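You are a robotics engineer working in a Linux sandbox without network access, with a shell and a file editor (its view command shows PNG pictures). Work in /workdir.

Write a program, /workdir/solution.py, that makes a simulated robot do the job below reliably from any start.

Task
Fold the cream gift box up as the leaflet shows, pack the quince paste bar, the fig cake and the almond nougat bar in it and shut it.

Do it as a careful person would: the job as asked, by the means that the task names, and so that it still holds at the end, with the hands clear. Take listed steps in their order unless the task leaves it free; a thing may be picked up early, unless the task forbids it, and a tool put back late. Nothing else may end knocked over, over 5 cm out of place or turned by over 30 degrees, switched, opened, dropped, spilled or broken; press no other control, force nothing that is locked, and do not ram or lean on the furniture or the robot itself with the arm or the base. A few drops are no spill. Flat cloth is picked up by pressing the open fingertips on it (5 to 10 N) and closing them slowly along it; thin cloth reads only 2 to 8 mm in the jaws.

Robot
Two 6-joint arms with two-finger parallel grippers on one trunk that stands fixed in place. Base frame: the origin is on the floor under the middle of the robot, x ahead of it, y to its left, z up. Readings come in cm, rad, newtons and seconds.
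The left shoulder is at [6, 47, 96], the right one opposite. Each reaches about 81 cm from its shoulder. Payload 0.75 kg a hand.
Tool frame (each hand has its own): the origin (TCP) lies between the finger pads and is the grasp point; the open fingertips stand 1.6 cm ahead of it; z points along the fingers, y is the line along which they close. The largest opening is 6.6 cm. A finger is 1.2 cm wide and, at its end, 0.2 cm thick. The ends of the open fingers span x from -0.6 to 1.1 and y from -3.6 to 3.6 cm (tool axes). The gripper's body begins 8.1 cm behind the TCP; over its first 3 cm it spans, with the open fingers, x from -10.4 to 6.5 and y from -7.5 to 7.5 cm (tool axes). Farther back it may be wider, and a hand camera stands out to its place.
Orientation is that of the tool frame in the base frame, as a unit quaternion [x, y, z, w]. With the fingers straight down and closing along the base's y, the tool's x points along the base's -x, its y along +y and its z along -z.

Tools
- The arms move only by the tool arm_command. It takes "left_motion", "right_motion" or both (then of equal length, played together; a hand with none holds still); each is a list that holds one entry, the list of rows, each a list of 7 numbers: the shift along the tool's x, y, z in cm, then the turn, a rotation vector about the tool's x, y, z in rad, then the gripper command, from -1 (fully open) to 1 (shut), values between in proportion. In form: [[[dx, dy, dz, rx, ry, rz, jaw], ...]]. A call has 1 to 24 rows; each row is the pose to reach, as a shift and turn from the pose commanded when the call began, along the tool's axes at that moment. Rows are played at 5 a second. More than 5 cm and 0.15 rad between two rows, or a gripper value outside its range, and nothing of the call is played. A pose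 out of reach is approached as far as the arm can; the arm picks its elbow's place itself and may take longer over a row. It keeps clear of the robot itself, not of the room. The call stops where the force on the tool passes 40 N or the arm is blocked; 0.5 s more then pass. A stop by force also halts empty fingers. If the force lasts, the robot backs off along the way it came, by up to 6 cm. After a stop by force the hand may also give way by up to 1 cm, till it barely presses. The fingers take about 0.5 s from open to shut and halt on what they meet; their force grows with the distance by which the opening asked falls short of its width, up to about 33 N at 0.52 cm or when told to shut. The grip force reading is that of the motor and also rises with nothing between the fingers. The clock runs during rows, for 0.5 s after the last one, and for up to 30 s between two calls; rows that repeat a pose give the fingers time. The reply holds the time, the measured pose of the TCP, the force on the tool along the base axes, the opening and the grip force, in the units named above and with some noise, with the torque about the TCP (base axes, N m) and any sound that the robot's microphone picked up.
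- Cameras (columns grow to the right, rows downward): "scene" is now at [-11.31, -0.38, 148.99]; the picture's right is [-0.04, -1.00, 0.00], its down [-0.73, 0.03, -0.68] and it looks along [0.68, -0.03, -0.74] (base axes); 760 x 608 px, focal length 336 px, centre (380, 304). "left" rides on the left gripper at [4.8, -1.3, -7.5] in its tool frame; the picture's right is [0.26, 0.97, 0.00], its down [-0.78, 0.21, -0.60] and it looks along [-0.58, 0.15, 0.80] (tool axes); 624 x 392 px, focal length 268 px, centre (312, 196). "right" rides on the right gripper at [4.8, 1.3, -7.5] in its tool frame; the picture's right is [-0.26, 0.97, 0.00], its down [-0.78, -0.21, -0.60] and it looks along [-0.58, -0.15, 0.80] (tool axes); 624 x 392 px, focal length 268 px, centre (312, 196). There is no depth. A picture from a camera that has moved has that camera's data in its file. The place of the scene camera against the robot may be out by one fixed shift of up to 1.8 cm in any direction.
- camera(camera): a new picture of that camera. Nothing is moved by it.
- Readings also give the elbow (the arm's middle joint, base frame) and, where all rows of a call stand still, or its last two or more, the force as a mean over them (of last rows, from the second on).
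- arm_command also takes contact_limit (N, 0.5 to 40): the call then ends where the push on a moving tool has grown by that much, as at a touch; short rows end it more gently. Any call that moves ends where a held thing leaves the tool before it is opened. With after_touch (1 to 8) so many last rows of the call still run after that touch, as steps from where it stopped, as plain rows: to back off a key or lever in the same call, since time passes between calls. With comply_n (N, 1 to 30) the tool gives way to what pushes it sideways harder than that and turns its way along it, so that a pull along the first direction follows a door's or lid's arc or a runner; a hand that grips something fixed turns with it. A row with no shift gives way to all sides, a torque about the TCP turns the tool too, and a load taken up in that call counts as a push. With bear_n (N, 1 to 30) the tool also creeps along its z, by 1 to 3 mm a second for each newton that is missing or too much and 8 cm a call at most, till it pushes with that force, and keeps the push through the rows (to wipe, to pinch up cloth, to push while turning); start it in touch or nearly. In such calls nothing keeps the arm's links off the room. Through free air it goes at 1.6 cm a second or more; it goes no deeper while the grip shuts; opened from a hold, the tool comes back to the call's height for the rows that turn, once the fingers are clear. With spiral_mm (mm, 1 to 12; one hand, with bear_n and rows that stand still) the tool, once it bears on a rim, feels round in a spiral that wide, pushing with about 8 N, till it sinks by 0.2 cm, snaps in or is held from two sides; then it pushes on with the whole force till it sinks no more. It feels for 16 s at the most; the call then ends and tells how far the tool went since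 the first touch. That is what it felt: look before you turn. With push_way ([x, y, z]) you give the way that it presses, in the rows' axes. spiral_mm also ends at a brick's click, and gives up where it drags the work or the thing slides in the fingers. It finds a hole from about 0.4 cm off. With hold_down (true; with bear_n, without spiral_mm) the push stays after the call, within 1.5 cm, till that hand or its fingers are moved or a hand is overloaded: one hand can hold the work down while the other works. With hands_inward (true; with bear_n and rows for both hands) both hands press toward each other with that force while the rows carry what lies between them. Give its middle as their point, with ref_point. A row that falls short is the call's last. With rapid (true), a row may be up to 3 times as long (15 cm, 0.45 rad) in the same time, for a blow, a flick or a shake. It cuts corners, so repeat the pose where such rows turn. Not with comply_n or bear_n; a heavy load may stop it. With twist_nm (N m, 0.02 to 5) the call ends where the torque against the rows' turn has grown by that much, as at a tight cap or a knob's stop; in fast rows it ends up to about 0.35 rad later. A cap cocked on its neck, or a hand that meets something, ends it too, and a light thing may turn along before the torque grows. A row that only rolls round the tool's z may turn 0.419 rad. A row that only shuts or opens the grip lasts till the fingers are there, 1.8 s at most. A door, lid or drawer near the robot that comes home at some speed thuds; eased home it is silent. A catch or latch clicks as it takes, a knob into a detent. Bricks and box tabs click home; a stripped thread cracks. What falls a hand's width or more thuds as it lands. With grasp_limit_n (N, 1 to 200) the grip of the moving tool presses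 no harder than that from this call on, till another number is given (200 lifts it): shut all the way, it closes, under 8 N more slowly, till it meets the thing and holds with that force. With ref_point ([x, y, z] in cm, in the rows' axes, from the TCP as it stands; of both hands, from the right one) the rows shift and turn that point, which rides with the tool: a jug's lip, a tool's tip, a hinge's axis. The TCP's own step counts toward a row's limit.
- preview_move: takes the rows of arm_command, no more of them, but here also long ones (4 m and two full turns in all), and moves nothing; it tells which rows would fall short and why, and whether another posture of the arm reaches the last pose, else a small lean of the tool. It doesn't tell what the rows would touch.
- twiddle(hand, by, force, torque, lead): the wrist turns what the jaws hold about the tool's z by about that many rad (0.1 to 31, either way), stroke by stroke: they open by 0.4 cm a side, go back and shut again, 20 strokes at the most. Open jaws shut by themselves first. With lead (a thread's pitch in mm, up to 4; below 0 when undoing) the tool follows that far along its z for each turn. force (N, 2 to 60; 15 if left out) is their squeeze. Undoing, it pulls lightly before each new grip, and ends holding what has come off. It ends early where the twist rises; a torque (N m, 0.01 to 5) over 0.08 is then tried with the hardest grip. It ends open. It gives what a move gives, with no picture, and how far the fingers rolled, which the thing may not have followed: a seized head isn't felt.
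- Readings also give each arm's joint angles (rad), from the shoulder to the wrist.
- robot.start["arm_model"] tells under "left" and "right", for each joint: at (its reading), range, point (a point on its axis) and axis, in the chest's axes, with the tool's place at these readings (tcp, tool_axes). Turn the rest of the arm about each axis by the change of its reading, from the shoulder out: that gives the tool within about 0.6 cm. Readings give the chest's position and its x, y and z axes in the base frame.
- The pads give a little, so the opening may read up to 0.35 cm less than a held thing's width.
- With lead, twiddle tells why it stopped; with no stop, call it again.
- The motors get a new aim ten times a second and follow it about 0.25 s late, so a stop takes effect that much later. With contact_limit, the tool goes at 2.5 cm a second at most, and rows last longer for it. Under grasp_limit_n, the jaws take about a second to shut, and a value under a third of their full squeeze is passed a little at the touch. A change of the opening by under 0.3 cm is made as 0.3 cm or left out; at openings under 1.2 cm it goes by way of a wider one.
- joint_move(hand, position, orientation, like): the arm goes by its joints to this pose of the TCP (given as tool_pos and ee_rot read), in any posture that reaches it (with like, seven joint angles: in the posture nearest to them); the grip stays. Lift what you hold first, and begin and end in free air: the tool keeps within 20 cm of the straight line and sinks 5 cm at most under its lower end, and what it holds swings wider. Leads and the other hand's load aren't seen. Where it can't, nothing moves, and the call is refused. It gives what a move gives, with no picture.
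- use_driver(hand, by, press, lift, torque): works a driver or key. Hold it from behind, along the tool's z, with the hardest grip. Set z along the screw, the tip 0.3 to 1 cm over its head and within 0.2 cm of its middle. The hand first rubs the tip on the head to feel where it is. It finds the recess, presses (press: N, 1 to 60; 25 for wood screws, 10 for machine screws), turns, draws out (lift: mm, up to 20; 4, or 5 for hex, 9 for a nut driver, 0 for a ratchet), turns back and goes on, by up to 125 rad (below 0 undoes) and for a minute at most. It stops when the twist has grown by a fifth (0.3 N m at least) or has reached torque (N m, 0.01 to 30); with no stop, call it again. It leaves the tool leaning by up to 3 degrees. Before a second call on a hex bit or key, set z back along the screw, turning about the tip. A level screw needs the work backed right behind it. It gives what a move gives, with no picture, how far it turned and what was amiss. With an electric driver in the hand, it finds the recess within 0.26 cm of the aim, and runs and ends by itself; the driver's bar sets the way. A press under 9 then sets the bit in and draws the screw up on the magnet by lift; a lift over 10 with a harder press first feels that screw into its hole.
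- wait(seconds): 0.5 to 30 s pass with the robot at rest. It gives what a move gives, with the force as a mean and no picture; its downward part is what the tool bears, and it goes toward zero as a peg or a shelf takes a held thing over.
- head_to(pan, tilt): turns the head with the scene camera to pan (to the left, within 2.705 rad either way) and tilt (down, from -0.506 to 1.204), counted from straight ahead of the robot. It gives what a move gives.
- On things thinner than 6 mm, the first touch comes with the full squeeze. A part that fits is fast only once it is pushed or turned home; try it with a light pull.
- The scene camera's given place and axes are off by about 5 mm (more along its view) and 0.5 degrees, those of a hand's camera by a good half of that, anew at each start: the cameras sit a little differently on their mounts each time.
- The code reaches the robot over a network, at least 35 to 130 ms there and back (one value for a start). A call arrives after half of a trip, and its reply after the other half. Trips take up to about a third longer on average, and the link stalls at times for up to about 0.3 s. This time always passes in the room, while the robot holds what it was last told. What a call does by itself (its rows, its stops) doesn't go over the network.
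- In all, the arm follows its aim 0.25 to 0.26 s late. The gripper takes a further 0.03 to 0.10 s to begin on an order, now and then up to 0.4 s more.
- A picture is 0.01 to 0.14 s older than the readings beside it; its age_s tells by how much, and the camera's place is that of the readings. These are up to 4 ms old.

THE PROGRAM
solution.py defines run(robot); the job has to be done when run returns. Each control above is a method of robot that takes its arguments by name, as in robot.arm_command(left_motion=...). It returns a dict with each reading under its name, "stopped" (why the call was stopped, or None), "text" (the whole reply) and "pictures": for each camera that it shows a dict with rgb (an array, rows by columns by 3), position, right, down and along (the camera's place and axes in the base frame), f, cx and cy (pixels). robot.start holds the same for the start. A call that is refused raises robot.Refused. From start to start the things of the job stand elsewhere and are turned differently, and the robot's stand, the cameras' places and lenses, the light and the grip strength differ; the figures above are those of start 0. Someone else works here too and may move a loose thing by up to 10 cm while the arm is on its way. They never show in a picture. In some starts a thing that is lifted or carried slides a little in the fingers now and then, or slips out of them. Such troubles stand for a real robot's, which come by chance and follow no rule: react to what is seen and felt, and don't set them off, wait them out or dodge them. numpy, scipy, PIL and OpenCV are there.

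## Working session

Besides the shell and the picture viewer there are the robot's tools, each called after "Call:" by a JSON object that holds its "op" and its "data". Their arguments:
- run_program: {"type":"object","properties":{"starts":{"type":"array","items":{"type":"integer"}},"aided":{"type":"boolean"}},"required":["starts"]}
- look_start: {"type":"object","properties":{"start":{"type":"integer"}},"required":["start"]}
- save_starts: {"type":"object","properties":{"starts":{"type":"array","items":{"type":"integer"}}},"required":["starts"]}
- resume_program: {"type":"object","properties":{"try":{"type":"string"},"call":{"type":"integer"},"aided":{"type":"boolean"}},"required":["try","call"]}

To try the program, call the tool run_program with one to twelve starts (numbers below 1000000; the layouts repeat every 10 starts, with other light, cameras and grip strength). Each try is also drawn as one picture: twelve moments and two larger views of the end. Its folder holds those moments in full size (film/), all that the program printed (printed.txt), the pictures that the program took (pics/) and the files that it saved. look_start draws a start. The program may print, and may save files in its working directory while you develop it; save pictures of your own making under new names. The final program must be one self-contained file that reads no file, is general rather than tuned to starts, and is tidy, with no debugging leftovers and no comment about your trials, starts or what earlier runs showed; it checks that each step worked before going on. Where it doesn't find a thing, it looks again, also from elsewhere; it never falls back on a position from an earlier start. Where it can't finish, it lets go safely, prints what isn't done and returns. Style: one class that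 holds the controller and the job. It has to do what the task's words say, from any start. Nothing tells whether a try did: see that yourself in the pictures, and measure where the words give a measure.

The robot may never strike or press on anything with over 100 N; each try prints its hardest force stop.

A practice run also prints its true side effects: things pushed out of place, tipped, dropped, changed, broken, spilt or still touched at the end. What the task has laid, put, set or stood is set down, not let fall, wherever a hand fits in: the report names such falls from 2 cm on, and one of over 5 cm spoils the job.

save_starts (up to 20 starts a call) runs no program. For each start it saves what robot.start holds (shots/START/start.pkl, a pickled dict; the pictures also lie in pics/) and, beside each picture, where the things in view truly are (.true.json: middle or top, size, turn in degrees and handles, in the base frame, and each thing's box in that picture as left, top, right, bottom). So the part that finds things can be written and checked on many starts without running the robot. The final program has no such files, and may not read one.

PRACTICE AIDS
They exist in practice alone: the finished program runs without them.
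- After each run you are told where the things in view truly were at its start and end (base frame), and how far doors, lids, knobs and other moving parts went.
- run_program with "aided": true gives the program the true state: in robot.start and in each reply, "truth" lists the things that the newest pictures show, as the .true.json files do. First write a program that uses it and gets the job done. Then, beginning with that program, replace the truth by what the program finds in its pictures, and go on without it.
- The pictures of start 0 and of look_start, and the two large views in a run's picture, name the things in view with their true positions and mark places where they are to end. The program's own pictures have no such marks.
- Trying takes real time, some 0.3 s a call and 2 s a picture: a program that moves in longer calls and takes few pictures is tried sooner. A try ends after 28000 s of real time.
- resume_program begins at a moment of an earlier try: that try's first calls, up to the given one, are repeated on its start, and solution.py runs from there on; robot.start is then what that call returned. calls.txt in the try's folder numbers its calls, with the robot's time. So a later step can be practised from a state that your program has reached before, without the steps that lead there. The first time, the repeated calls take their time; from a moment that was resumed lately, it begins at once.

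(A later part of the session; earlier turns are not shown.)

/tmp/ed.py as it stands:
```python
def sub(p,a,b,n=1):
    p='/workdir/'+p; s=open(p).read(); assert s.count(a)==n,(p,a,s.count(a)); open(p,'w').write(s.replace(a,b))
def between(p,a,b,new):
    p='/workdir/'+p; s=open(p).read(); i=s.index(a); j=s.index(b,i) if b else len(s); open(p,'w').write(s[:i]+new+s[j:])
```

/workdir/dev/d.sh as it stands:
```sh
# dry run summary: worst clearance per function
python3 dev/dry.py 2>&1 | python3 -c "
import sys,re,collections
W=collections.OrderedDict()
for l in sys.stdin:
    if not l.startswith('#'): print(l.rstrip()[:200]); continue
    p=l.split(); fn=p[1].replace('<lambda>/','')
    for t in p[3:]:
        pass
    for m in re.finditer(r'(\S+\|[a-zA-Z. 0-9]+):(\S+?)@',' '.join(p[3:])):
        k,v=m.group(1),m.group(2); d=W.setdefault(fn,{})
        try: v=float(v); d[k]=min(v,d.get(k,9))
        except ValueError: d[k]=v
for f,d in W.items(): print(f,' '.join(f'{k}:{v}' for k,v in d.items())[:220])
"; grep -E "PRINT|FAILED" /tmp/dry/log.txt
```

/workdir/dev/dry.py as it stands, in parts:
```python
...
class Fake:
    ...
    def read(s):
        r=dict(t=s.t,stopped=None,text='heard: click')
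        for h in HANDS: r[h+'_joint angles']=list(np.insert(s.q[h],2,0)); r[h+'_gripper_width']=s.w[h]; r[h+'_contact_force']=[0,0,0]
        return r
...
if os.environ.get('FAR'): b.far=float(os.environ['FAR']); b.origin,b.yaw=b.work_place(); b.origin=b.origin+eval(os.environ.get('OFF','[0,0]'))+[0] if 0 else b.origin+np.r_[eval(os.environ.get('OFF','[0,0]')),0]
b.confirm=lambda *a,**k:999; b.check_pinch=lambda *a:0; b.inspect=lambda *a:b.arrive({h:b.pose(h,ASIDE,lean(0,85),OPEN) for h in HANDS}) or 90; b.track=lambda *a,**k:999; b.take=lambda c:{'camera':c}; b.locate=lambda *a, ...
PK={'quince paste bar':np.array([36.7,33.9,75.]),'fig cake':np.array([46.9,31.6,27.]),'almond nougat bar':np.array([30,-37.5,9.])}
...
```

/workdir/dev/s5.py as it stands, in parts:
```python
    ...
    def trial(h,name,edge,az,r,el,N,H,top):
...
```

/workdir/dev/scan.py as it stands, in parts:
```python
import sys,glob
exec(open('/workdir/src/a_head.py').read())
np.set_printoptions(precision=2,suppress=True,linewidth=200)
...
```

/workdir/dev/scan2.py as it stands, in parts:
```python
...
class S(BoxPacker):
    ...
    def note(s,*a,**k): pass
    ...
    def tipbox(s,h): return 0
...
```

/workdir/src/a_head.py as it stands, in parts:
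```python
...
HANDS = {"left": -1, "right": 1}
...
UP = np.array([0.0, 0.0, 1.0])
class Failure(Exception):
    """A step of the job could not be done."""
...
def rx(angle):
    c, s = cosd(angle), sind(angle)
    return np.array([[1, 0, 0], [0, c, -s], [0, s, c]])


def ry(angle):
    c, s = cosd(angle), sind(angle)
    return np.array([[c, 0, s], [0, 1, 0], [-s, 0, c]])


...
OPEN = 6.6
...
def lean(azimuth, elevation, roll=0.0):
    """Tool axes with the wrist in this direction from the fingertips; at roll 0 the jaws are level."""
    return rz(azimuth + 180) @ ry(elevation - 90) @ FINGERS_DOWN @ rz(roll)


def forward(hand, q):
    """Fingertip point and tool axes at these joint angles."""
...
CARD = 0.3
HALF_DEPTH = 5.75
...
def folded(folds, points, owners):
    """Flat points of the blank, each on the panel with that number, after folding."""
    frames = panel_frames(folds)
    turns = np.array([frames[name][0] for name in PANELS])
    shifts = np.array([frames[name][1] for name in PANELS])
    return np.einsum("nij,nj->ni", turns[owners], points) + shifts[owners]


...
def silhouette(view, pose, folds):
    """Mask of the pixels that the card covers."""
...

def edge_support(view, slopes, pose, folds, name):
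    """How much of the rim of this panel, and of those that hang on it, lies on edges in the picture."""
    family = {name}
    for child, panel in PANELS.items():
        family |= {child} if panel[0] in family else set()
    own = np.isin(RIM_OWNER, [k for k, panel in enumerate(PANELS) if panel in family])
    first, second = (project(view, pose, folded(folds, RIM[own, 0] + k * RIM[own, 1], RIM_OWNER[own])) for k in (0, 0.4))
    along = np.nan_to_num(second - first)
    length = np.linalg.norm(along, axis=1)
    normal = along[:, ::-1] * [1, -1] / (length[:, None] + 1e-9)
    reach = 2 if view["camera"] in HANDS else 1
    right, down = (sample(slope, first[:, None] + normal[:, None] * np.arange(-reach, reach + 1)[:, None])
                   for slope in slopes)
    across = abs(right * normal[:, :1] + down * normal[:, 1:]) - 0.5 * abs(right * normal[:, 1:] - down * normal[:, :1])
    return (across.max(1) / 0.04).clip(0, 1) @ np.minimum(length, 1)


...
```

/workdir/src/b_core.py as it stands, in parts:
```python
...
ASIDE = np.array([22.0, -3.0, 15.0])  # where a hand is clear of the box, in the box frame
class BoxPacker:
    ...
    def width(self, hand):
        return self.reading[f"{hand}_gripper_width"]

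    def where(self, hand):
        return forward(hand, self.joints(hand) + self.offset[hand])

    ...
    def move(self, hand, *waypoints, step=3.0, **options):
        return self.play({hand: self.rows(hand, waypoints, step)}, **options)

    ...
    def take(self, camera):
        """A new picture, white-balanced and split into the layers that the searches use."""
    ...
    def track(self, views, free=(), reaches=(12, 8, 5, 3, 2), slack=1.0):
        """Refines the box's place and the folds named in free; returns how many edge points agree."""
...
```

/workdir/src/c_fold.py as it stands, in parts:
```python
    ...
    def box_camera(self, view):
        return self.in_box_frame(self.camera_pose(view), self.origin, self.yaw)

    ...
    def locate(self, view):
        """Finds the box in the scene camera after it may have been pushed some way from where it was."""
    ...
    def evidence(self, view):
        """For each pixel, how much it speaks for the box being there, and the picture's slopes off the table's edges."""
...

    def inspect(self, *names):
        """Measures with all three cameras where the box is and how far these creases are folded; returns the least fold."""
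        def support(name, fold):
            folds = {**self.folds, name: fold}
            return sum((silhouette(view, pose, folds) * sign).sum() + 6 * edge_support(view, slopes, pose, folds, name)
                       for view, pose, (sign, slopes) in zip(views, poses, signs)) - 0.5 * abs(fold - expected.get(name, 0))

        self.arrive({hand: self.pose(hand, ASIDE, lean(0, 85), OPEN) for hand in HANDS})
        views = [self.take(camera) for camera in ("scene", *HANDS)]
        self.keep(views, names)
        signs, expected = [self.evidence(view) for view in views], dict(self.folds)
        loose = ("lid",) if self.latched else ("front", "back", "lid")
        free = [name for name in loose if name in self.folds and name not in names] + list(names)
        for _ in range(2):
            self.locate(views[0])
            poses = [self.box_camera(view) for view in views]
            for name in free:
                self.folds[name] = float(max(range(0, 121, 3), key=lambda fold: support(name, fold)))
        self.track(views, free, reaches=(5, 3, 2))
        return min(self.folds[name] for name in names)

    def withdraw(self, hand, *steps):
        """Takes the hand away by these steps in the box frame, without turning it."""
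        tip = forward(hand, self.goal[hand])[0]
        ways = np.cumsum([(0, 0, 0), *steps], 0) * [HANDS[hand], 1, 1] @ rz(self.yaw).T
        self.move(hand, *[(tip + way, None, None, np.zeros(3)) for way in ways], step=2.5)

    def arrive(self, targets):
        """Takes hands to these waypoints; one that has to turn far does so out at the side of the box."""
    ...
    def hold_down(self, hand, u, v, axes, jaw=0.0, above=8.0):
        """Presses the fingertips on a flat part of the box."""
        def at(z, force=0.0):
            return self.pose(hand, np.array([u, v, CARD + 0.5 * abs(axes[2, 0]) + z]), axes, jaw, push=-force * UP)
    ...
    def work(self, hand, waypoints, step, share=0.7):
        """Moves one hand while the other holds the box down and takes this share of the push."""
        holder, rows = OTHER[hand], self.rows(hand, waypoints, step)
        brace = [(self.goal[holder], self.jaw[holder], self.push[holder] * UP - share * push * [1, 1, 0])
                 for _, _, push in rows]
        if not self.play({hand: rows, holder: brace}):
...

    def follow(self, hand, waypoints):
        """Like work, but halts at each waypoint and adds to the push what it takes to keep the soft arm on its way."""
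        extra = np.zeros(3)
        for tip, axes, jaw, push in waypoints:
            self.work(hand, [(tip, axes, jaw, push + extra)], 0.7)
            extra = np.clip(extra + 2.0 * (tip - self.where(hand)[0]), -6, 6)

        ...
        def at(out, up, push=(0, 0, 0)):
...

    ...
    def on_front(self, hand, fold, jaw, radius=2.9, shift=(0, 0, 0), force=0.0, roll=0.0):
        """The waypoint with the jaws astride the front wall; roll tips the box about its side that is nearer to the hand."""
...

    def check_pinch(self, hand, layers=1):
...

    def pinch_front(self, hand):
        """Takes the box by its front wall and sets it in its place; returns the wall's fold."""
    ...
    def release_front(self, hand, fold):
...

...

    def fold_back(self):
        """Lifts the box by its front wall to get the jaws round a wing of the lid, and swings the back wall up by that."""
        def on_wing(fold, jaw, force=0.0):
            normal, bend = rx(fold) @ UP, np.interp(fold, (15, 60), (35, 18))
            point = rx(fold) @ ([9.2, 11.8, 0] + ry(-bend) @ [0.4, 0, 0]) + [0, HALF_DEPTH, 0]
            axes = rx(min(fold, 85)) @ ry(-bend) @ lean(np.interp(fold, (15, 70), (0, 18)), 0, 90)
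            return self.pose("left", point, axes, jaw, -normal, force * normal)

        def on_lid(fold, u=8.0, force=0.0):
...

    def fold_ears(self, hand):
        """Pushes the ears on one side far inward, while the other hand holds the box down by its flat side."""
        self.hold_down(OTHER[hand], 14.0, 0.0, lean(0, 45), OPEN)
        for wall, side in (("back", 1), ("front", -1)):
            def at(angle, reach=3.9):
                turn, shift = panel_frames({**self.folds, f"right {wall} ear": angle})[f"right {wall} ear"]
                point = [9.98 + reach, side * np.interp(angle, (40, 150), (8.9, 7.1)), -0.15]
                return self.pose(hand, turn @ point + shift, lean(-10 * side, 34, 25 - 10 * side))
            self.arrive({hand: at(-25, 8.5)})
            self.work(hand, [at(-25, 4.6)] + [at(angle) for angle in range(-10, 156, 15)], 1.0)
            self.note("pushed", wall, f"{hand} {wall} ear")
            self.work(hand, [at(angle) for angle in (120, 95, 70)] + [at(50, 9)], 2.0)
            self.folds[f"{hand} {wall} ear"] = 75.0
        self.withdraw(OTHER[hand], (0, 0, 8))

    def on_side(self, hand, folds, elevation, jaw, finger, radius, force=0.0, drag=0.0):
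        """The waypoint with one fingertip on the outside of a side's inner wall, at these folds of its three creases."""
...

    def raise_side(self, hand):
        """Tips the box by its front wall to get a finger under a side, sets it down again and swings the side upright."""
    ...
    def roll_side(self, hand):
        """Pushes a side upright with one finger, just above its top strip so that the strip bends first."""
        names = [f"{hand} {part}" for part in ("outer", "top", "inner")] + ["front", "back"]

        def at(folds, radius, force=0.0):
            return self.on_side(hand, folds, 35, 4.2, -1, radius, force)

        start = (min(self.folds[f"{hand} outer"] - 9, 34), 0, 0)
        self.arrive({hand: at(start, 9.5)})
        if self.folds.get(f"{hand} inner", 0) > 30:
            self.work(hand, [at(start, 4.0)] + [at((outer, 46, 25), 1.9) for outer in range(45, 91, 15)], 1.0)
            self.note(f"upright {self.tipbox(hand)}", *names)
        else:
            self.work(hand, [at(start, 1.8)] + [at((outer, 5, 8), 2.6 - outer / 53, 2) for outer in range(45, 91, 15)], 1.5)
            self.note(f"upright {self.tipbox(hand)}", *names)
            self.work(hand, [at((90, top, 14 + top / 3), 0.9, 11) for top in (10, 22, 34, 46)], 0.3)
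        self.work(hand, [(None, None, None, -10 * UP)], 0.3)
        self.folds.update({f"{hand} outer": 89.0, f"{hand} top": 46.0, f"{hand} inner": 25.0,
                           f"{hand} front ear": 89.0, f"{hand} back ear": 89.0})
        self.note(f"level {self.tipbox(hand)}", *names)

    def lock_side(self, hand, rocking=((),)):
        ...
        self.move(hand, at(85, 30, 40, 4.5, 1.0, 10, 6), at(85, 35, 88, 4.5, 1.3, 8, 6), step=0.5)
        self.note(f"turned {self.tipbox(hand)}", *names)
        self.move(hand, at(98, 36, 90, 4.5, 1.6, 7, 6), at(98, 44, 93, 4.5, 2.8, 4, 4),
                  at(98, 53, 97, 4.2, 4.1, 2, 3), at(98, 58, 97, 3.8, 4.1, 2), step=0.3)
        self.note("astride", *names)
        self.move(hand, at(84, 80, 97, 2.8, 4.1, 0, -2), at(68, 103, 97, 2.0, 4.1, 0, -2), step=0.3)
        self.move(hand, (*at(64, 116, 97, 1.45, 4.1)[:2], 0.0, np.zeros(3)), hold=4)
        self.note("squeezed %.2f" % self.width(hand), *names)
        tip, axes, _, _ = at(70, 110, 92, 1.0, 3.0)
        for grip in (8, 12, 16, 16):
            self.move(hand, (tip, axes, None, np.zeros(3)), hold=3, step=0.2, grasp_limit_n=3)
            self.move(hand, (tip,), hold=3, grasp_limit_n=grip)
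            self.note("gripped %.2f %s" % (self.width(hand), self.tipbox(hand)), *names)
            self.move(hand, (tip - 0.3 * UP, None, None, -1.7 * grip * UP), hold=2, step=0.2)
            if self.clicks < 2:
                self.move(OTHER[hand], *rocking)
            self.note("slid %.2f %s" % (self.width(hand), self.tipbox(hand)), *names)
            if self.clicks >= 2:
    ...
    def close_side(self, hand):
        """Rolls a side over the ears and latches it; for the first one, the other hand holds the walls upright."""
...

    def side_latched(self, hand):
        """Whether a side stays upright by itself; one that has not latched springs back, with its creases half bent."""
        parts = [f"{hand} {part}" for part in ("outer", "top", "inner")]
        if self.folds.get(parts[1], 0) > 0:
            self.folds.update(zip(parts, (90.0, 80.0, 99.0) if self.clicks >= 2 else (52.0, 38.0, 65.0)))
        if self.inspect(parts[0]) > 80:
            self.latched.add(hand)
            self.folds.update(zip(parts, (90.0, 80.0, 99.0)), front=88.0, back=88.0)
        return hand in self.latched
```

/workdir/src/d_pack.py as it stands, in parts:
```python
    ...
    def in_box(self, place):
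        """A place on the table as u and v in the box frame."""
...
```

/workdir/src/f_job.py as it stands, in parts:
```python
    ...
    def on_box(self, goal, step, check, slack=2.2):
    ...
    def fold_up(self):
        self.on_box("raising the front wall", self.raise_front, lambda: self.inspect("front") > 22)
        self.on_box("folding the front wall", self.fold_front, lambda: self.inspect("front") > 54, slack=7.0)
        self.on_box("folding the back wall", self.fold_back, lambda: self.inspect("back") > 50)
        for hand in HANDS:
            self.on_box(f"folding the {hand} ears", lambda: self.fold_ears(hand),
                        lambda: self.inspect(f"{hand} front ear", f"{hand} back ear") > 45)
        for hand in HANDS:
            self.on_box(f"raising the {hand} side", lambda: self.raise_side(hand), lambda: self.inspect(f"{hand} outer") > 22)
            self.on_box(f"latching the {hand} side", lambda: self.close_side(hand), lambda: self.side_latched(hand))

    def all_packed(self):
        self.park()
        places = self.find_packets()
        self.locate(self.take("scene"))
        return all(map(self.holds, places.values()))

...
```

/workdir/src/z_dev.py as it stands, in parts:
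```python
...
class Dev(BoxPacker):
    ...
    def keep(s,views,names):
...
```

```bash
cd /workdir && for k in 0 3; do awk '/MARK raising_left_side/{p=1} p' runs/074_start$k/log.txt | head -21 | cut -c1-150; done; grep -h -E "upright|level" runs/074_start*/log.txt runs/068_start*/log.txt | cut -c1-150
```

```text
#293 457s MARK raising_left_side
#298 464s    pinched 0.17 front:85 box [37.2, -0.6, 74.5] -90.0 tilt 4 F [ 1  2 -1] [-2  1 -6]
#301 467s    held front:91 back:67 box [37.4, -0.4, 74.1] -90.0 F [1 2 0] [ 4 -5 11]
#306 476s    upright [-11.65  -1.35   5.09] Louter:90 Ltop:3 Linner:1 front:91 back:~64 box [37.4, -0.4, 74.1] -90.0 F [-6 -4  4] [ 6 -3  9]
#309 480s    level [-11.33  -0.91   4.27] Louter:92 Ltop:13 Linner:1 front:91 back:~65 box [37.6, -0.5, 74.1] -91.0 F [-12  -6  18] [ 2  0 11]
#312 483s    let go front:71 back:67 Louter:55 Ltop:1 box [37.8, -5.3, 74.1] -86.0 F [-2 -2  3] [ 0  0 -5]
#318 491s    touch front:71 back:67 Rfe:78 Rbe:78 box [37.8, -5.3, 74.2] -86.0 F [-1 -2  2] [ 1 -1  3]
#320 493s    pressed front:71 back:67 Rfe:69 Rbe:73 box [37.8, -5.4, 74.1] -86.0 F [-1 -1  1] [ 1 -1  4]
#322 497s    top [-10.49  -2.26   1.94] Louter:49 Ltop:1 Linner:1 front:70 back:67 box [37.8, -5.4, 74.1] -86.0 F [-15  -8  31] [ 2 -4  4]
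#324 500s    turned [-11.27  -1.79   3.88] Louter:68 Ltop:2 Linner:2 front:70 back:67 box [37.3, -8.1, 74.2] -81.0 F [-3 -2  3] [ 3 -5  3]
#326 503s    astride Louter:34 Ltop:57 Linner:21 front:70 back:67 box [37.3, -8.9, 74.1] -83.0 F [0 1 5] [ 3 -3  3]
#329 506s    squeezed 0.00 Louter:34 Ltop:57 Linner:19 front:70 back:67 box [37.3, -8.9, 74.1] -83.0 F [ 6  4 -2] [ 1 -2  2]
#332 510s    gripped 0.00 [-10.21  -1.36   2.47] Louter:41 Ltop:29 Linner:7 front:70 back:67 box [37.3, -8.9, 74.1] -83.0 F [ 7  3 -4] [ 1 -1  3]
#335 515s    slid 0.00 [-11.16  -1.83   0.76] Louter:28 Ltop:35 Linner:10 front:68 back:67 box [36.9, -9.1, 74.1] -85.0 F [-1  0  4] [ 3 -5  4]
#338 518s    gripped 0.00 [-10.66  -1.53   2.22] Louter:39 Ltop:29 Linner:8 front:68 back:67 box [36.9, -9.1, 74.1] -85.0 F [ 0  1 -5] [ 2 -4  3]
#341 524s    slid 0.00 [-11.43  -2.06   0.29] Louter:25 Ltop:33 Linner:10 front:68 back:67 box [36.4, -9.6, 74.1] -87.0 F [0 0 9] [ 2 -5  3]
#344 527s    gripped 0.00 [-10.71  -1.49   2.2 ] Louter:38 Ltop:28 Linner:8 front:68 back:67 box [36.4, -9.6, 74.1] -87.0 F [ 0  0 -5] [ 4 -4  3]
#347 533s    slid 0.00 [-11.52  -2.13   0.32] Louter:26 Ltop:30 Linner:8 front:67 back:66 box [36.3, -9.8, 74.1] -87.0 F [ 2  1 16] [ 3 -5  3]
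#350 537s    gripped 0.00 [-10.75  -1.5    2.2 ] Louter:38 Ltop:28 Linner:7 front:67 back:66 box [36.3, -9.8, 74.1] -87.0 F [ 1  1 -5] [ 2 -5  4]
#353 542s    slid 0.00 [-11.4   -2.14   0.36] Louter:27 Ltop:28 Linner:8 front:67 back:66 box [36.4, -10.0, 74.1] -86.0 F [ 2  1 16] [ 3 -6  3]
#356 546s    released Louter:39 Ltop:29 Linner:8 front:67 back:65 box [36.4, -10.8, 74.1] -87.0 F [ 0  0 -5] [ 2 -4  4]
#278 402s MARK raising_left_side
#283 409s    pinched 0.17 front:74 box [36.9, 0.1, 74.6] -90.0 tilt 4 F [ 1  1 -1] [-6  4 -5]
#286 412s    held front:91 back:66 box [36.7, 0.0, 74.1] -89.0 F [ 0  1 -1] [-1  0 12]
#291 422s    upright [-11.59  -1.49   5.1 ] Louter:90 Ltop:2 Linner:1 front:91 back:~64 box [36.7, 0.0, 74.1] -89.0 F [-3 -5  3] [ 2 -2  8]
#294 425s    level [-11.    -1.15   4.31] Louter:91 Ltop:10 Linner:1 front:91 back:~63 box [36.9, -0.4, 74.1] -91.0 F [-12  -8  17] [ 4 -2 10]
#297 428s    let go front:71 back:66 Louter:52 Ltop:1 box [38.1, -5.2, 74.1] -85.0 F [-3 -3  4] [ 0  0 -6]
#303 437s    touch front:71 back:66 Rfe:78 Rbe:79 box [38.1, -5.2, 74.1] -85.0 F [-2 -1  2] [0 0 2]
#305 439s    pressed front:70 back:66 Rfe:72 Rbe:79 box [38.1, -5.3, 74.1] -85.0 F [-1 -2  1] [ 2 -3  3]
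#307 443s    top [-10.43  -2.45   1.93] Louter:49 Ltop:1 Linner:1 front:70 back:66 box [38.0, -5.4, 74.1] -85.0 F [-15 -12  31] [ 2 -5  3]
#309 446s    turned [-11.34  -1.93   3.87] Louter:65 Ltop:2 Linner:2 front:69 back:66 box [37.7, -7.8, 74.1] -80.0 F [-7 -2  2] [ 2 -4  4]
#311 449s    astride Louter:32 Ltop:58 Linner:17 front:69 back:66 box [37.6, -8.5, 74.1] -82.0 F [-6 -4  5] [ 1 -4  3]
#314 452s    squeezed 0.00 Louter:35 Ltop:54 Linner:15 front:69 back:66 box [37.6, -8.5, 74.1] -82.0 F [ 7  3 -2] [ 0 -3  3]
#317 455s    gripped 0.00 [-10.2   -1.36   2.39] Louter:42 Ltop:28 Linner:5 front:69 back:66 box [37.6, -8.4, 74.1] -83.0 F [ 6  4 -4] [ 1 -1  4]
#320 460s    slid 0.00 [-11.25  -1.95   0.75] Louter:33 Ltop:31 Linner:7 front:68 back:66 box [37.2, -8.5, 74.1] -85.0 F [0 0 3] [ 2 -3  3]
#323 464s    gripped 0.00 [-10.7   -1.66   2.11] Louter:39 Ltop:28 Linner:6 front:68 back:66 box [37.2, -8.5, 74.1] -85.0 F [ 0  0 -4] [ 2 -2  4]
#326 469s    slid 0.00 [-11.43  -2.17   0.21] Louter:28 Ltop:33 Linner:8 front:67 back:66 box [36.6, -9.0, 74.1] -86.0 F [0 0 9] [ 2 -5  4]
#329 472s    gripped 0.00 [-10.45  -1.41   2.36] Louter:39 Ltop:27 Linner:6 front:67 back:66 box [36.6, -9.0, 74.1] -86.0 F [ 4  3 -4] [ 3 -4  3]
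#332 478s    slid 0.00 [-11.42  -2.22   0.31] Louter:29 Ltop:30 Linner:7 front:67 back:66 box [36.3, -9.2, 74.1] -88.0 F [-1  0 16] [ 3 -4  3]
#335 482s    gripped 0.00 [-10.34  -1.51   2.17] Louter:38 Ltop:27 Linner:6 front:67 back:66 box [36.3, -9.2, 74.1] -88.0 F [ 0  0 -5] [ 2 -3  3]
#338 487s    slid 0.00 [-11.39  -2.18   0.29] Louter:30 Ltop:29 Linner:6 front:67 back:66 box [36.1, -9.3, 74.1] -89.0 F [ 3  1 14] [ 1 -4  3]
#341 491s    released Louter:48 Ltop:28 Linner:6 front:67 back:66 box [36.0, -9.7, 74.1] -90.0 F [-1  0 -5] [ 2 -3  3]
#306 476s    upright [-11.65  -1.35   5.09] Louter:90 Ltop:3 Linner:1 front:91 back:~64 box [37.4, -0.4, 74.1] -90.0 F [-6 -4  4] [ 6 -3  9]
#309 480s    level [-11.33  -0.91   4.27] Louter:92 Ltop:13 Linner:1 front:91 back:~65 box [37.6, -0.5, 74.1] -91.0 F [-12  -6  18] [ 2  0 11]
#388 592s    upright [-9.96 -1.13  4.94] Louter:90 Ltop:51 Linner:13 front:91 back:~62 box [37.5, -0.2, 74.1] -90.0 F [-5 -4  5] [ 1  0 11]
#390 593s    level [-9.86 -1.1   4.7 ] Louter:90 Ltop:50 Linner:22 front:91 back:~62 box [37.5, -0.2, 74.1] -90.0 F [-1 -2 11] [ 0  0 10]
#459 691s    upright [-9.78 -1.    4.98] Louter:74 Ltop:29 Linner:66 front:90 back:~70 box [37.5, -0.7, 74.2] -90.0 F [-4 -4  4] [0 1 2]
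#461 693s    level [-9.69 -1.08  4.37] Louter:71 Ltop:32 Linner:77 front:90 back:~69 box [37.4, -0.8, 74.2] -90.0 F [ 0 -1  6] [0 0 2]
#528 795s    upright [-9.77 -1.08  4.74] Louter:80 Ltop:34 Linner:71 front:91 back:~70 box [37.6, -0.4, 74.1] -90.0 F [-5 -4  4] [ 1  0 12]
#530 796s    level [-9.8  -1.14  4.11] Louter:76 Ltop:31 Linner:77 front:91 back:~70 box [37.6, -0.4, 74.1] -90.0 F [0 0 7] [ 0  0 11]
#290 459s    upright [-11.86  -1.45   5.04] Louter:90 Ltop:3 Linner:2 front:91 back:~65 box [36.9, -0.1, 74.1] -90.0 F [-5 -2  4] [ 4 -3 10]
#293 462s    level [-10.46  -1.46   4.45] Louter:91 Ltop:55 Linner:11 front:91 back:~65 box [36.9, -0.1, 74.1] -90.0 F [-5 -3 14] [ 3 -1 14]
#295 445s    upright [-11.57  -1.57   5.27] Louter:90 Ltop:3 Linner:2 front:91 back:~67 box [36.3, 0.4, 74.1] -89.0 F [-5 -4  4] [ 5 -3 11]
#298 448s    level [-10.18  -1.76   4.32] Louter:90 Ltop:59 Linner:10 front:92 back:~67 box [36.3, 0.4, 74.1] -89.0 F [ 0 -1 10] [ 0  0 12]
#291 422s    upright [-11.59  -1.49   5.1 ] Louter:90 Ltop:2 Linner:1 front:91 back:~64 box [36.7, 0.0, 74.1] -89.0 F [-3 -5  3] [ 2 -2  8]
#294 425s    level [-11.    -1.15   4.31] Louter:91 Ltop:10 Linner:1 front:91 back:~63 box [36.9, -0.4, 74.1] -91.0 F [-12  -8  17] [ 4 -2 10]
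#373 535s    upright [-9.75 -0.99  4.93] Louter:90 Ltop:50 Linner:10 front:91 back:~64 box [37.0, 0.0, 74.1] -89.0 F [-7 -5  5] [ 0 -1 11]
#375 536s    level [-9.67 -0.95  4.78] Louter:90 Ltop:53 Linner:18 front:91 back:~64 box [37.0, 0.0, 74.1] -89.0 F [0 0 8] [ 0  0 10]
#267 401s    upright [-12.    -1.58   5.37] Louter:87 Ltop:2 Linner:1 front:92 back:~66 box [36.9, -0.1, 74.1] -90.0 F [-4 -4  3] [ 2 -2 13]
#270 404s    level [-11.3   -1.32   4.2 ] Louter:92 Ltop:12 Linner:1 front:91 back:~65 box [37.0, -0.3, 74.1] -91.0 F [-11  -9  19] [ 2  0 13]
#368 545s    upright [-10.25  -1.09   4.71] Louter:91 Ltop:54 Linner:10 front:91 back:~63 box [36.8, 0.0, 74.1] -90.0 F [-7 -6  7] [ 4 -2 14]
#370 547s    level [-10.17  -1.07   4.51] Louter:91 Ltop:52 Linner:21 front:91 back:~63 box [36.8, 0.0, 74.1] -90.0 F [-6 -4 14] [ 4 -2 14]
#437 646s    upright [-9.87 -1.25  4.79] Louter:79 Ltop:34 Linner:71 front:91 back:~69 box [36.7, -0.1, 74.1] -90.0 F [-5 -4  4] [ 1 -3 12]
#439 647s    level [-9.9  -1.41  4.26] Louter:76 Ltop:34 Linner:74 front:92 back:~69 box [36.7, -0.1, 74.1] -90.0 F [-2 -1  6] [ 1 -1 13]
#267 403s    upright [-11.69  -1.33   5.23] Louter:90 Ltop:5 Linner:3 front:91 back:~66 box [37.6, 0.3, 74.1] -89.0 F [-5 -5  3] [-1  1  9]
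#270 406s    level [-10.32  -1.59   4.37] Louter:90 Ltop:56 Linner:12 front:91 back:~66 box [37.6, 0.2, 74.1] -89.0 F [ 0  0 12] [-1  0 10]
#311 476s    upright [-11.51  -1.44   5.4 ] Louter:87 Ltop:2 Linner:17 front:91 back:~68 box [37.0, -0.1, 74.1] -89.0 F [-4 -4  4] [ 1  0 12]
#314 478s    level [-10.16  -1.6    4.24] Louter:87 Ltop:54 Linner:37 front:91 back:~68 box [37.0, -0.1, 74.1] -89.0 F [ 0 -2  8] [ 0  0 14]
#317 482s MARK level
#381 574s    upright [-9.8  -1.15  4.88] Louter:79 Ltop:57 Linner:39 front:91 back:72 box [36.5, 0.1, 74.1] -89.0 F [-6 -5  4] [-1  0 11]
#383 575s    level [-9.88 -1.16  4.32] Louter:77 Ltop:55 Linner:48 front:91 back:72 box [36.5, 0.1, 74.1] -89.0 F [-3 -3  7] [-1  0 12]
#386 578s MARK level+
#315 499s    upright [-11.69  -1.53   5.11] Louter:88 Ltop:2 Linner:16 front:90 back:~66 box [36.8, -0.1, 74.1] -89.0 F [-4 -3  4] [ 2 -1  8]
#318 502s    level [-10.41  -1.76   4.2 ] Louter:90 Ltop:52 Linner:28 front:90 back:~67 box [36.8, -0.1, 74.1] -89.0 F [-1 -4 11] [-1  0 11]
#321 506s MARK level
#338 555s    upright [-11.69  -1.4    5.22] Louter:88 Ltop:2 Linner:16 front:92 back:~65 box [37.2, 0.0, 74.1] -89.0 F [-3 -3  3] [ 4 -3 11]
#341 558s    level [-10.32  -1.69   4.15] Louter:90 Ltop:52 Linner:29 front:92 back:~65 box [37.2, 0.0, 74.1] -89.0 F [ 0 -4 12] [-3  2  9]
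#344 561s MARK level
#305 499s    upright [-11.4   -1.39   5.43] Louter:88 Ltop:5 Linner:12 front:91 back:67 box [36.7, -0.5, 74.1] -90.0 F [-4 -4  3] [ 3 -1 12]
#308 502s    level [-10.08  -1.61   4.46] Louter:89 Ltop:53 Linner:25 front:92 back:67 box [36.7, -0.5, 74.1] -90.0 F [ 0 -3 10] [ 3 -1 14]
#311 506s MARK level
#322 506s    upright [-11.44  -1.23   5.38] Louter:90 Ltop:3 Linner:15 front:91 back:~64 box [37.6, -0.4, 74.1] -90.0 F [-4 -4  3] [ 3 -1 11]
#325 509s    level [-10.15  -1.29   4.39] Louter:90 Ltop:50 Linner:30 front:91 back:~64 box [37.6, -0.4, 74.1] -90.0 F [0 0 9] [ 2 -2 11]
#328 513s MARK level
#511 827s    upright [11.59 -1.07  5.47] Router:77 Rtop:30 Rinner:27 front:87 back:~84 box [38.1, -0.8, 74.1] -90.0 F [-4 -1 23] [ 5 -3  5]
#514 830s    level [10.54 -1.84  3.64] Router:80 Rtop:73 Rinner:36 front:87 back:~84 box [38.1, -0.8, 74.1] -90.0 F [-6 -3 21] [ 0 -3  5]
```

```bash
cd /workdir && awk '/^#390 /{p=1} p' runs/074_start0/log.txt | head -22 | cut -c1-170;  awk '/^#370 /{p=1} p' runs/074_start6/log.txt | head -14 | cut -c1-170; awk '/^#298 /{p=1} p' runs/074_start2/log.txt | head -16 | cut -c1-170
```

```text
#390 593s    level [-9.86 -1.1   4.7 ] Louter:90 Ltop:50 Linner:22 front:91 back:~62 box [37.5, -0.2, 74.1] -90.0 F [-1 -2 11] [ 0  0 10]
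#393 597s    let go front:81 back:64 Louter:90 Ltop:50 box [37.5, -0.2, 74.1] -90.0 F [-1 -2 10] [ 0  0 -5]
#399 606s    touch front:~77 back:~63 Rfe:78 Rbe:70 box [37.5, -0.2, 74.1] -90.0 F [-2  0 10] [ 3 -5 13]
#401 608s    pressed front:~86 back:~65 Rfe:74 Rbe:33 box [37.5, -0.2, 74.1] -90.0 F [-1 -1 10] [2 0 9]
#403 612s    top [-9.81 -1.2   3.61] Louter:91 Ltop:28 Linner:82 front:~89 back:~63 box [37.2, -0.2, 74.1] -91.0 F [-5 -4 32] [ 3 -3  9]
#405 615s    turned [-10.43  -1.29   5.57] Louter:91 Ltop:29 Linner:82 front:~88 back:~63 box [37.2, -0.2, 74.1] -91.0 F [-8 -4 19] [ 2 -3  7]
#407 618s    astride Louter:91 Ltop:19 Linner:98 front:92 back:~64 box [37.2, -0.2, 74.1] -91.0 F [-3 -4 31] [ 1 -2  8]
#410 621s    squeezed 3.64 Louter:91 Ltop:11 Linner:107 front:~88 back:~64 box [37.2, -0.2, 74.1] -91.0 F [ 2  0 24] [ 2 -1  8]
#413 625s    gripped 3.67 [-8.87 -0.8   4.65] Louter:89 Ltop:19 Linner:101 front:~88 back:~64 box [37.2, -0.2, 74.1] -91.0 F [10  4  8] [ 1 -1  8]
#416 630s    slid 3.56 [-8.85 -0.79  4.4 ] Louter:89 Ltop:20 Linner:104 front:~88 back:~66 box [37.2, -0.2, 74.1] -91.0 F [ 0  0 31] [ 3 -2  7]
#419 633s    gripped 3.53 [-8.98 -0.95  4.46] Louter:89 Ltop:20 Linner:103 front:~88 back:~67 box [37.1, -0.1, 74.1] -91.0 F [9 5 8] [ 2 -2  8]
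   #420 TEXT ['stopped in row 7 (left hand): the force on the tool passed its limit at 40 N (the readings are from after the stop); the commanded pose is now the measured
#422 638s    slid 3.64 [-9.08 -0.82  4.27] Louter:89 Ltop:22 Linner:103 front:~70 back:~69 box [37.2, 0.0, 74.2] -91.0 F [0 0 0] [ 4 -4  4]
#425 643s    gripped 3.36 [-9.08 -0.86  4.12] Louter:89 Ltop:24 Linner:106 front:~70 back:~69 box [37.2, 0.0, 74.1] -91.0 F [-2 -1 18] [ 3 -3  2]
   #426 TEXT ['stopped in row 8 (left hand): the force on the tool passed its limit at 40 N (the readings are from after the stop); the commanded pose is now the measured
#428 649s    slid 3.05 [-9.11 -0.74  3.93] Louter:89 Ltop:26 Linner:109 front:~71 back:~73 box [37.3, -0.2, 74.1] -91.0 F [2 1 1] [ 1 -4  3]
#431 653s    gripped 2.83 [-9.23 -0.76  3.83] Louter:89 Ltop:31 Linner:108 front:~71 back:~74 box [37.3, -0.2, 74.1] -91.0 F [ 2  2 13] [ 2 -3  2]
#434 659s    slid 2.35 [-9.49 -0.83  3.18] Louter:89 Ltop:41 Linner:110 front:~73 back:~76 box [37.3, -0.2, 74.1] -91.0 F [ 1  4 33] [ 3 -4  5]
#439 662s    released Louter:? Ltop:29 Linner:66 front:~68 back:~76 box [37.2, 0.5, 74.2] -89.0 F [ 0  0 -5] [ 2 -3  4]
#446 671s    INSPECT at [37.2  0.6] err [0.05 0.09] 0.5 front:96/? Rfe:84/69 back:73/? Lbe:89/79 Lfe:89/80 Rbe:76/51 Louter:49/52 Ltop:38/29
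#446 671s MARK latching_left_side_failed+
#451 679s    pinched 0.17 front:91 box [37.2, 0.5, 74.5] -89.0 tilt 4 F [ 0 -1 -1] [ 1  0 -5]
#370 547s    level [-10.17  -1.07   4.51] Louter:91 Ltop:52 Linner:21 front:91 back:~63 box [36.8, 0.0, 74.1] -90.0 F [-6 -4 14] [ 4 -2 14]
#373 550s    let go front:87 back:67 Louter:91 Ltop:52 box [36.9, -0.1, 74.1] -90.0 F [-6 -3 13] [ 0  0 -5]
#379 559s    touch front:~80 back:~66 Rfe:78 Rbe:67 box [36.9, -0.1, 74.1] -90.0 F [-2 -1 12] [ 4 -4 12]
#381 561s    pressed front:~84 back:~66 Rfe:77 Rbe:40 box [36.9, -0.1, 74.1] -90.0 F [-5 -1 13] [ 2 -1 12]
   #382 TEXT ['stopped in row 9 (left hand): the force on the tool passed its limit at 40 N (the readings are from after the stop); the commanded pose is now the measured
#383 564s    top [-9.95 -0.99  3.82] Louter:88 Ltop:49 Linner:46 front:~84 back:~66 box [36.9, -0.1, 74.1] -90.0 F [0 1 0] [0 0 0]
#385 567s    turned [-10.37  -0.94   5.32] Louter:91 Ltop:31 Linner:85 front:~83 back:~68 box [36.9, -0.1, 74.1] -90.0 F [-5 -2 17] [0 0 0]
#387 571s    astride Louter:91 Ltop:22 Linner:102 front:88 back:~68 box [36.9, 0.0, 74.1] -90.0 F [ 3 -1 26] [ 0 -1  0]
#390 574s    squeezed 3.56 Louter:90 Ltop:18 Linner:110 front:88 back:~69 box [36.9, 0.0, 74.1] -90.0 F [ 4  0 16] [ 0 -1  0]
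#393 577s    gripped 3.53 [-9.02 -1.04  4.03] Louter:89 Ltop:25 Linner:104 front:86 back:~69 box [36.7, 0.2, 74.1] -89.0 F [9 5 4] [ 0 -1  1]
#396 583s    slid 3.29 [-9.27 -1.06  3.51] Louter:89 Ltop:30 Linner:107 front:~73 back:~71 box [36.6, 0.3, 74.1] -90.0 F [ 0  0 26] [ 4 -2  6]
#399 586s    gripped 3.16 [-9.69 -1.33  3.44] Louter:89 Ltop:31 Linner:108 front:~72 back:~72 box [36.4, 0.7, 74.1] -90.0 F [5 0 5] [ 1 -1  2]
#402 592s    slid 2.73 [-9.97 -1.37  2.31] Louter:89 Ltop:43 Linner:110 front:78 back:~76 box [36.4, 0.7, 74.1] -90.0 F [ 0  1 21] [ 3 -4  3]
#405 596s    gripped 2.36 [-10.4   -1.32   2.52] Louter:89 Ltop:45 Linner:113 front:79 back:~76 box [36.4, 1.1, 74.4] -91.0 tilt 1 F [6 3 0] [ 3 -3  2]
#298 448s    level [-10.18  -1.76   4.32] Louter:90 Ltop:59 Linner:10 front:92 back:~67 box [36.3, 0.4, 74.1] -89.0 F [ 0 -1 10] [ 0  0 12]
#301 452s    let go front:82 back:70 Louter:90 Ltop:60 box [36.4, 0.3, 74.1] -89.0 F [-1 -2  9] [ 0  0 -6]
#307 460s    touch front:~78 back:~69 Rfe:80 Rbe:77 box [36.4, 0.3, 74.1] -89.0 F [ 0  0 10] [ 2 -4 13]
#309 463s    pressed front:~78 back:~87 Rfe:80 Rbe:73 box [36.4, 0.3, 74.1] -89.0 F [1 0 8] [ 5 -5 22]
#311 466s    top [-9.52 -1.8   2.62] Louter:89 Ltop:98 Linner:35 front:~83 back:~88 box [36.4, 0.3, 74.1] -89.0 F [ 2  0 22] [ 5 -6 20]
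#313 470s    turned [-10.54  -2.06   4.33] Louter:88 Ltop:98 Linner:34 front:~82 back:~89 box [36.4, 0.4, 74.1] -89.0 F [-2 -2  5] [ 4 -5 20]
#315 473s    astride Louter:89 Ltop:98 Linner:61 front:86 back:~87 box [36.4, 0.4, 74.1] -89.0 F [3 0 4] [ 3 -5 19]
#318 476s    squeezed 0.90 Louter:90 Ltop:69 Linner:111 front:~80 back:~86 box [36.5, 0.7, 74.2] -90.0 F [ 6  2 -1] [ 1 -3 18]
#321 480s    gripped 0.90 [-10.21  -1.44   2.46] Louter:90 Ltop:69 Linner:111 front:~79 back:~86 box [36.5, 0.7, 74.5] -90.0 tilt 2 F [ 8  3 -5] [ 2 -3 19]
#324 485s    slid 0.93 [-10.31  -1.74   1.6 ] Louter:90 Ltop:79 Linner:102 front:~79 back:~87 box [36.4, 0.8, 74.1] -89.0 F [4 1 8] [ 4 -7 22]
#327 488s    gripped 0.87 [-10.25  -1.79   2.44] Louter:90 Ltop:79 Linner:102 front:~80 back:~86 box [36.4, 0.9, 74.6] -89.0 tilt 3 F [ 4  2 -6] [ 5 -5 20]
   #329 TEXT ['heard: click, click']
#330 494s    slid 0.87 [-10.38  -1.81   1.43] Louter:90 Ltop:80 Linner:100 front:~86 back:~87 box [36.4, 0.9, 74.1] -89.0 F [ 5  4 12] [ 6 -9 21]
#333 497s    released Louter:90 Ltop:81 Linner:98 front:~86 back:~88 box [36.5, 1.2, 74.3] -89.0 tilt 1 F [ 0  0 -4] [ 5 -7 18]
#340 505s    INSPECT at [36.9  0.5] err [ 0.4  -0.66] 0.1 front:92/? back:91/? Rbe:79/60 Louter:89/90
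#340 505s MARK latching_left_side
```

```bash
cd /workdir && python3 - <<'E'
exec(open('/tmp/ed.py').read())
# --- back wall in two steps
between('src/c_fold.py','    def fold_back(self):','    def fold_ears','''    def raise_back(self):
        """Lifts the box by its front wall to get the jaws round a wing of the lid, and swings the back wall up by that."""
        def on_wing(fold, jaw, force=0.0):
            normal, bend = rx(fold) @ UP, np.interp(fold, (15, 60), (35, 18))
            point = rx(fold) @ ([9.2, 11.8, 0] + ry(-bend) @ [0.4, 0, 0]) + [0, HALF_DEPTH, 0]
            axes = rx(min(fold, 85)) @ ry(-bend) @ lean(np.interp(fold, (15, 70), (0, 18)), 0, 90)
            return self.pose("left", point, axes, jaw, -normal, force * normal)

        def under(u, z):
            return self.pose("left", np.array([u, 17.5, z]), lean(0, 35, 90), 5.6, -UP)

        self.pinch_front("right")
        self.move("right", self.on_front("right", 78, 0.0, shift=9 * UP), step=2.0)
        self.arrive({"left": under(17.5, 3.5)})
        self.check_pinch("right")
        self.move("left", under(16.5, 0.5), under(9.8, 0.5), step=1.5)
        self.note("under", "front", "back", "left wing")
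        self.move("right", self.on_front("right", 82, 0.0), step=1.5)
        self.move("left", under(9.8, 1.2), on_wing(8, 0.0), hold=2)
        self.note("pinched %.2f" % self.width("left"), "front", "back", "left wing")
        self.release_front("right", 84)
        self.check_pinch("left")
        self.folds.update({"back": 8.0, "left wing": 30.0})
        self.hold_down("right", 0, -0.5, lean(-10, 55))
        self.work("left", [on_wing(8, 1.5)] + [on_wing(fold, 2.0, force=3) for fold in range(20, 91, 10)], 1.5)
        self.note("pushed", "back", "lid", "left wing")
        self.work("left", [on_wing(fold, 3.0) for fold in range(80, 39, -10)], 2.5)
        self.folds.update({"back": 44.0, "left wing": 18.0})
        self.withdraw("left", (9, 0, 3))
        self.withdraw("right", (0, 0, 8))

    def fold_back(self):
        """Bends the back wall far over the floor by the lid, so that it springs back to nearly upright."""
        def on_lid(fold, u=8.0, force=0.0):
            normal = rx(fold) @ UP
            point = rx(fold) @ [u, 11.0, -np.interp(fold, (85, 150), (0, 0.6))] + [0, HALF_DEPTH, 0]
            slant, bend = np.interp(fold, (60, 100, 145), (16, 18, 38)), np.interp(fold, (60, 145), (10, 0))
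            return self.pose("left", point, rx(min(fold, 85)) @ ry(-bend) @ lean(slant, 0, 90), OPEN, -normal, force * normal)

        start = np.clip(self.folds["back"] - 7, 32, 60)
        self.hold_down("right", 14.5, -1.5, lean(0, 45), 3.4)
        self.arrive({"left": on_lid(start, 18.0)})
        self.work("left", [on_lid(start)] + [on_lid(fold, force=3) for fold in np.linspace(start + 15, 156, 11)]
                  + [on_lid(160, force=9)] * 3, 1.5)
        self.note("pushed", "back", "lid", "left wing", "front")
        self.work("left", [on_lid(fold) for fold in range(150, 69, -10)] + [on_lid(70, 17.5)], 2.5)
        self.folds.update(back=81.0, lid=3.0)
        self.note("back done", "back", "lid", "left wing", "front")
        self.withdraw("right", (0, 0, 8))

''')
between('src/f_job.py','        self.on_box("folding the back wall"','    def all_packed','''        self.on_box("raising the back wall", self.raise_back, lambda: self.inspect("back") > 32)
        self.on_box("folding the back wall", self.fold_back, lambda: self.inspect("back") > 62)
        for hand in HANDS:
            self.on_box(f"folding the {hand} ears", lambda: self.fold_ears(hand),
                        lambda: self.inspect(f"{hand} front ear", f"{hand} back ear") > 55)
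        for hand in HANDS:
            self.on_box(f"raising the {hand} side", lambda: self.raise_side(hand), lambda: self.inspect(f"{hand} outer") > 28)
        for hand in HANDS:
            self.on_box(f"latching the {hand} side", lambda: self.close_side(hand), lambda: self.side_latched(hand))

''')
# --- measuring
between('src/c_fold.py','    def inspect(self, *names):','    def withdraw','''    def measure(self, views, names, loose=()):
        """Finds in these views where the box is and how far the named creases, and the loose ones, are folded."""
        def support(trial):
            folds = {**self.folds, **trial}
            return sum((silhouette(view, pose, folds) * sign).sum() + 6 * edge_support(view, slopes, pose, folds, trial)
                       for view, pose, (sign, slopes) in zip(views, poses, signs)) - 0.5 * sum(
                           abs(fold - expected.get(name, 0)) for name, fold in trial.items())

        signs, expected = [self.evidence(view) for view in views], dict(self.folds)
        free = [name for name in loose if name in self.folds and name not in names] + list(names)
        for groups, step in (([[name] for name in free if name not in names] + [names], 6), ([[name] for name in free], 3)):
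            self.locate(views[0])
            poses = [self.box_camera(view) for view in views]
            for group in groups:
                trials = itertools.product(np.arange(0.0, 121, step), repeat=len(group))
                self.folds.update(max((dict(zip(group, trial)) for trial in trials), key=support))
        self.track(views, free, reaches=(5, 3, 2))
        return min(self.folds[name] for name in names)

    def inspect(self, *names):
        """Takes the hands aside and measures the box with all three cameras; returns the least fold of these creases."""
        self.arrive({hand: self.pose(hand, ASIDE, lean(0, 85), OPEN) for hand in HANDS})
        views = [self.take(camera) for camera in ("scene", *HANDS)]
        self.keep(views, names)
        return self.measure(views, names, ("lid",) if self.latched else ("front", "back", "lid"))

''')
sub('src/a_head.py','''def edge_support(view, slopes, pose, folds, name):
    """How much of the rim of this panel, and of those that hang on it, lies on edges in the picture."""
    family = {name}''','''def edge_support(view, slopes, pose, folds, names):
    """How much of the rim of these panels, and of those that hang on them, lies on edges in the picture."""
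    family = set(names)''')
sub('src/c_fold.py','''    def follow(self, hand, waypoints):''','''    def follow(self, hand, waypoints, gain=2.0):''')
sub('src/c_fold.py','extra + 2.0 * (tip - self.where(hand)[0])','extra + gain * (tip - self.where(hand)[0])')
between('src/c_fold.py','        start = (min(self.folds[f"{hand} outer"] - 9, 34), 0, 0)','        self.folds.update({f"{hand} outer": 89.0','''        start = (np.clip(self.folds[f"{hand} outer"] - 9, 28, 34), 0, 0)
        self.arrive({hand: at(start, 9.5)})
        if self.folds.get(f"{hand} inner", 0) > 30:
            self.work(hand, [at(start, 4.0)] + [at((outer, 46, 25), 1.9) for outer in range(45, 91, 15)], 1.0)
            self.note(f"upright {self.tipbox(hand)}", *names)
        else:
            self.work(hand, [at(start, 2.0)] + [at((outer, 5, 5), 2.9 - outer / 53, 3) for outer in range(45, 91, 15)], 1.5)
            self.note(f"upright {self.tipbox(hand)}", *names)
            self.follow(hand, [at((90, top, 8 + top / 3), 1.2, 11, top / 6) for top in (8, 16, 26, 36, 46)], gain=4.0)
        self.work(hand, [(None, None, None, -10 * UP)], 0.3)
        self.note(f"level {self.tipbox(hand)} {np.linalg.norm(self.where(hand)[0] - forward(hand, self.goal[hand])[0]):.2f}", *names)
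        if HANDS[hand] * self.in_box(self.where(hand)[0])[0] > 10.9:
            raise Failure(f"the top of the {hand} side has not bent")
''')
sub('src/c_fold.py','''        self.note(f"level {self.tipbox(hand)}", *names)
''','')
sub('src/c_fold.py','''        def at(folds, radius, force=0.0):
            return self.on_side(hand, folds, 35, 4.2, -1, radius, force)''','''        def at(folds, radius, force=0.0, drag=0.0):
            return self.on_side(hand, folds, 35, 4.2, -1, radius, force, drag)''')
sub('src/c_fold.py','''        tip, axes, _, _ = at(70, 110, 92, 1.0, 3.0)
''','''        if not 2 * CARD < self.width(hand) < 5 * CARD:
            raise Failure(f"the {hand} side has not rolled over its ears")
        tip, axes, _, _ = at(70, 110, 92, 1.0, 3.0)
''')
between('src/c_fold.py','    def side_latched',None,'''    def side_latched(self, hand):
        """Whether a side stays upright by itself; one that has not latched springs back, with its creases half bent."""
        outer, top, inner = parts = [f"{hand} {part}" for part in ("outer", "top", "inner")]
        if self.clicks >= 2:
            self.folds.update(zip(parts, (90.0, 80.0, 99.0)))
            if self.inspect(outer) > 80:
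                self.latched.add(hand)
                self.folds.update(zip(parts, (90.0, 80.0, 99.0)), front=88.0, back=88.0)
                return True
        self.folds.update(zip(parts, (50.0, 15.0, 50.0)))
        self.inspect(outer, inner)
        return False
''')
E
grep -n "in_box" src/*.py | head; python3 dev/mk.py dev/s25.py 058_start8 ready && sed -i 's/b.check_pinch=lambda \*a:0;/b.check_pinch=lambda *a:0; w0=b.width; b.width=lambda h:max(w0(h),0.9); b.robot.r.read0=0;/' dev/dry.py && FAR=62.5 PARKED=2 ONLY='JOINT|d405|rail|cam|platform|body|outer|inner' sh dev/d.sh
```

```text
src/b_core.py:203:    def in_box_frame(pose, origin, yaw):
src/b_core.py:238:            return [self.in_box_frame(camera, origin, yaw) for camera in cameras], folds
src/b_core.py:246:        position, axes = self.in_box_frame(self.camera_pose(view), self.origin, self.yaw)
src/b_core.py:279:                position, axes = self.in_box_frame(self.camera_pose(note, offset, mount_error), [bx, by, height], yaw)
src/b_core.py:331:        blank = silhouette(view, self.in_box_frame(pose, self.origin, self.yaw), self.folds)
src/c_fold.py:5:        return self.in_box_frame(self.camera_pose(view), self.origin, self.yaw)
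src/c_fold.py:20:            mask = silhouette(view, self.in_box_frame(camera, self.origin, self.yaw + turn), self.folds)
src/c_fold.py:310:        if HANDS[hand] * self.in_box(self.where(hand)[0])[0] > 10.9:
src/d_pack.py:120:    def in_box(self, place):
src/d_pack.py:125:        return (abs(self.in_box(place)) < (9.5, 5.5)).all()
058_start8 call 86
dry ok, calls 565 time 674
raise_front/prise L.d405|R.rail:1.6
raise_front R.cam|platform:-0.2
pinch_front/touch R.rail|platform:-0.2 JOINT|right:pitch0.26,tw0.05,roll0.51,sh0.48
fold_front/pinch_front R.rail|platform:0.7
fold_front R.rail|platform:-0.0 JOINT|right:pitch0.24,tw0.78,roll1.11,sh0.93
fold_front/release_front R.rail|platform:0.3 JOINT|right:pitch0.26,tw0.18,roll0.36,sh0.46
raise_back/pinch_front R.rail|platform:0.7 JOINT|right:pitch0.27,tw0.03,roll0.51,sh0.47
recentre/pinch_front R.rail|platform:0.7 JOINT|right:pitch0.27,tw0.03,roll0.51,sh0.47
hold_down/touch R.f+|right outer:-0.0 R.f-|right outer:-0.0 R.f+|right inner:0.7 R.f-|right inner:0.7 L.f+|left outer:0.1 L.f-|left outer:0.1
fold_back/withdraw R.f+|right outer:-0.0 R.f-|right outer:-0.0 R.f+|right inner:0.7 R.f-|right inner:0.7
fold_ears L.d405|left wing:-1.2 L.rail|left wing:0.4 R.d405|right wing:-0.3 R.rail|right wing:0.5 R.cam|right front ear:0.6
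fold_ears/withdraw R.f-|right outer:-0.0 R.f+|right outer:-0.0 L.f+|left outer:0.1 L.f-|left outer:0.1
raise_side JOINT|right:pitch0.25,tw0.27,roll0.85,sh0.48 JOINT|left:pitch0.25,tw0.27,roll0.85,sh0.48
raise_side/touch L.f+|left inner:0.2 R.f-|right inner:0.2
close_side/roll_side L.f-|left inner:-0.4 L.f+|left inner:-1.0 L.f+|left outer:-0.1 R.f+|right inner:-0.4 R.f-|right inner:-1.0 R.f-|right outer:-0.1
roll_side/follow L.f+|left inner:-1.0 L.f+|left outer:0.3 R.f-|right inner:-1.0 R.f-|right outer:0.3
press_ears/arrive R.cam|right inner:0.7
close_side/press_ears R.cam|right inner:-0.8 R.rail|right inner:-0.2 R.f-|right inner:0.4 R.f+|right inner:0.4
close_side/lock_side R.rail|right inner:-1.0 R.cam|right inner:-0.5 L.f-|left inner:-1.2 L.f+|left outer:-0.9 L.f-|left outer:0.0 R.rail|right wing:0.6 L.d405|tuck:0.4 L.d405|lid:0.4 L.d405|left wing:0.4 L.f+|left inner:-0.5 R.f+|right inner
close_side/withdraw R.cam|right inner:-0.7 R.rail|right inner:-0.2 R.f+|right inner:0.4 R.f-|right inner:0.4
close_side/release_front L.d405|R.rail:1.3
carry/carry L.f-|left inner:-0.1 L.f-|left outer:0.5 R.f+|right inner:-0.1 R.f+|right outer:0.5
tuck_in/both L.f+|left outer:0.6 L.f+|left inner:0.6
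shut/tuck_in L.f+|left outer:0.6 L.f+|left inner:0.6
tuck_in/let_go_lid L.f+|left outer:-0.1 L.f+|left inner:-0.0
```

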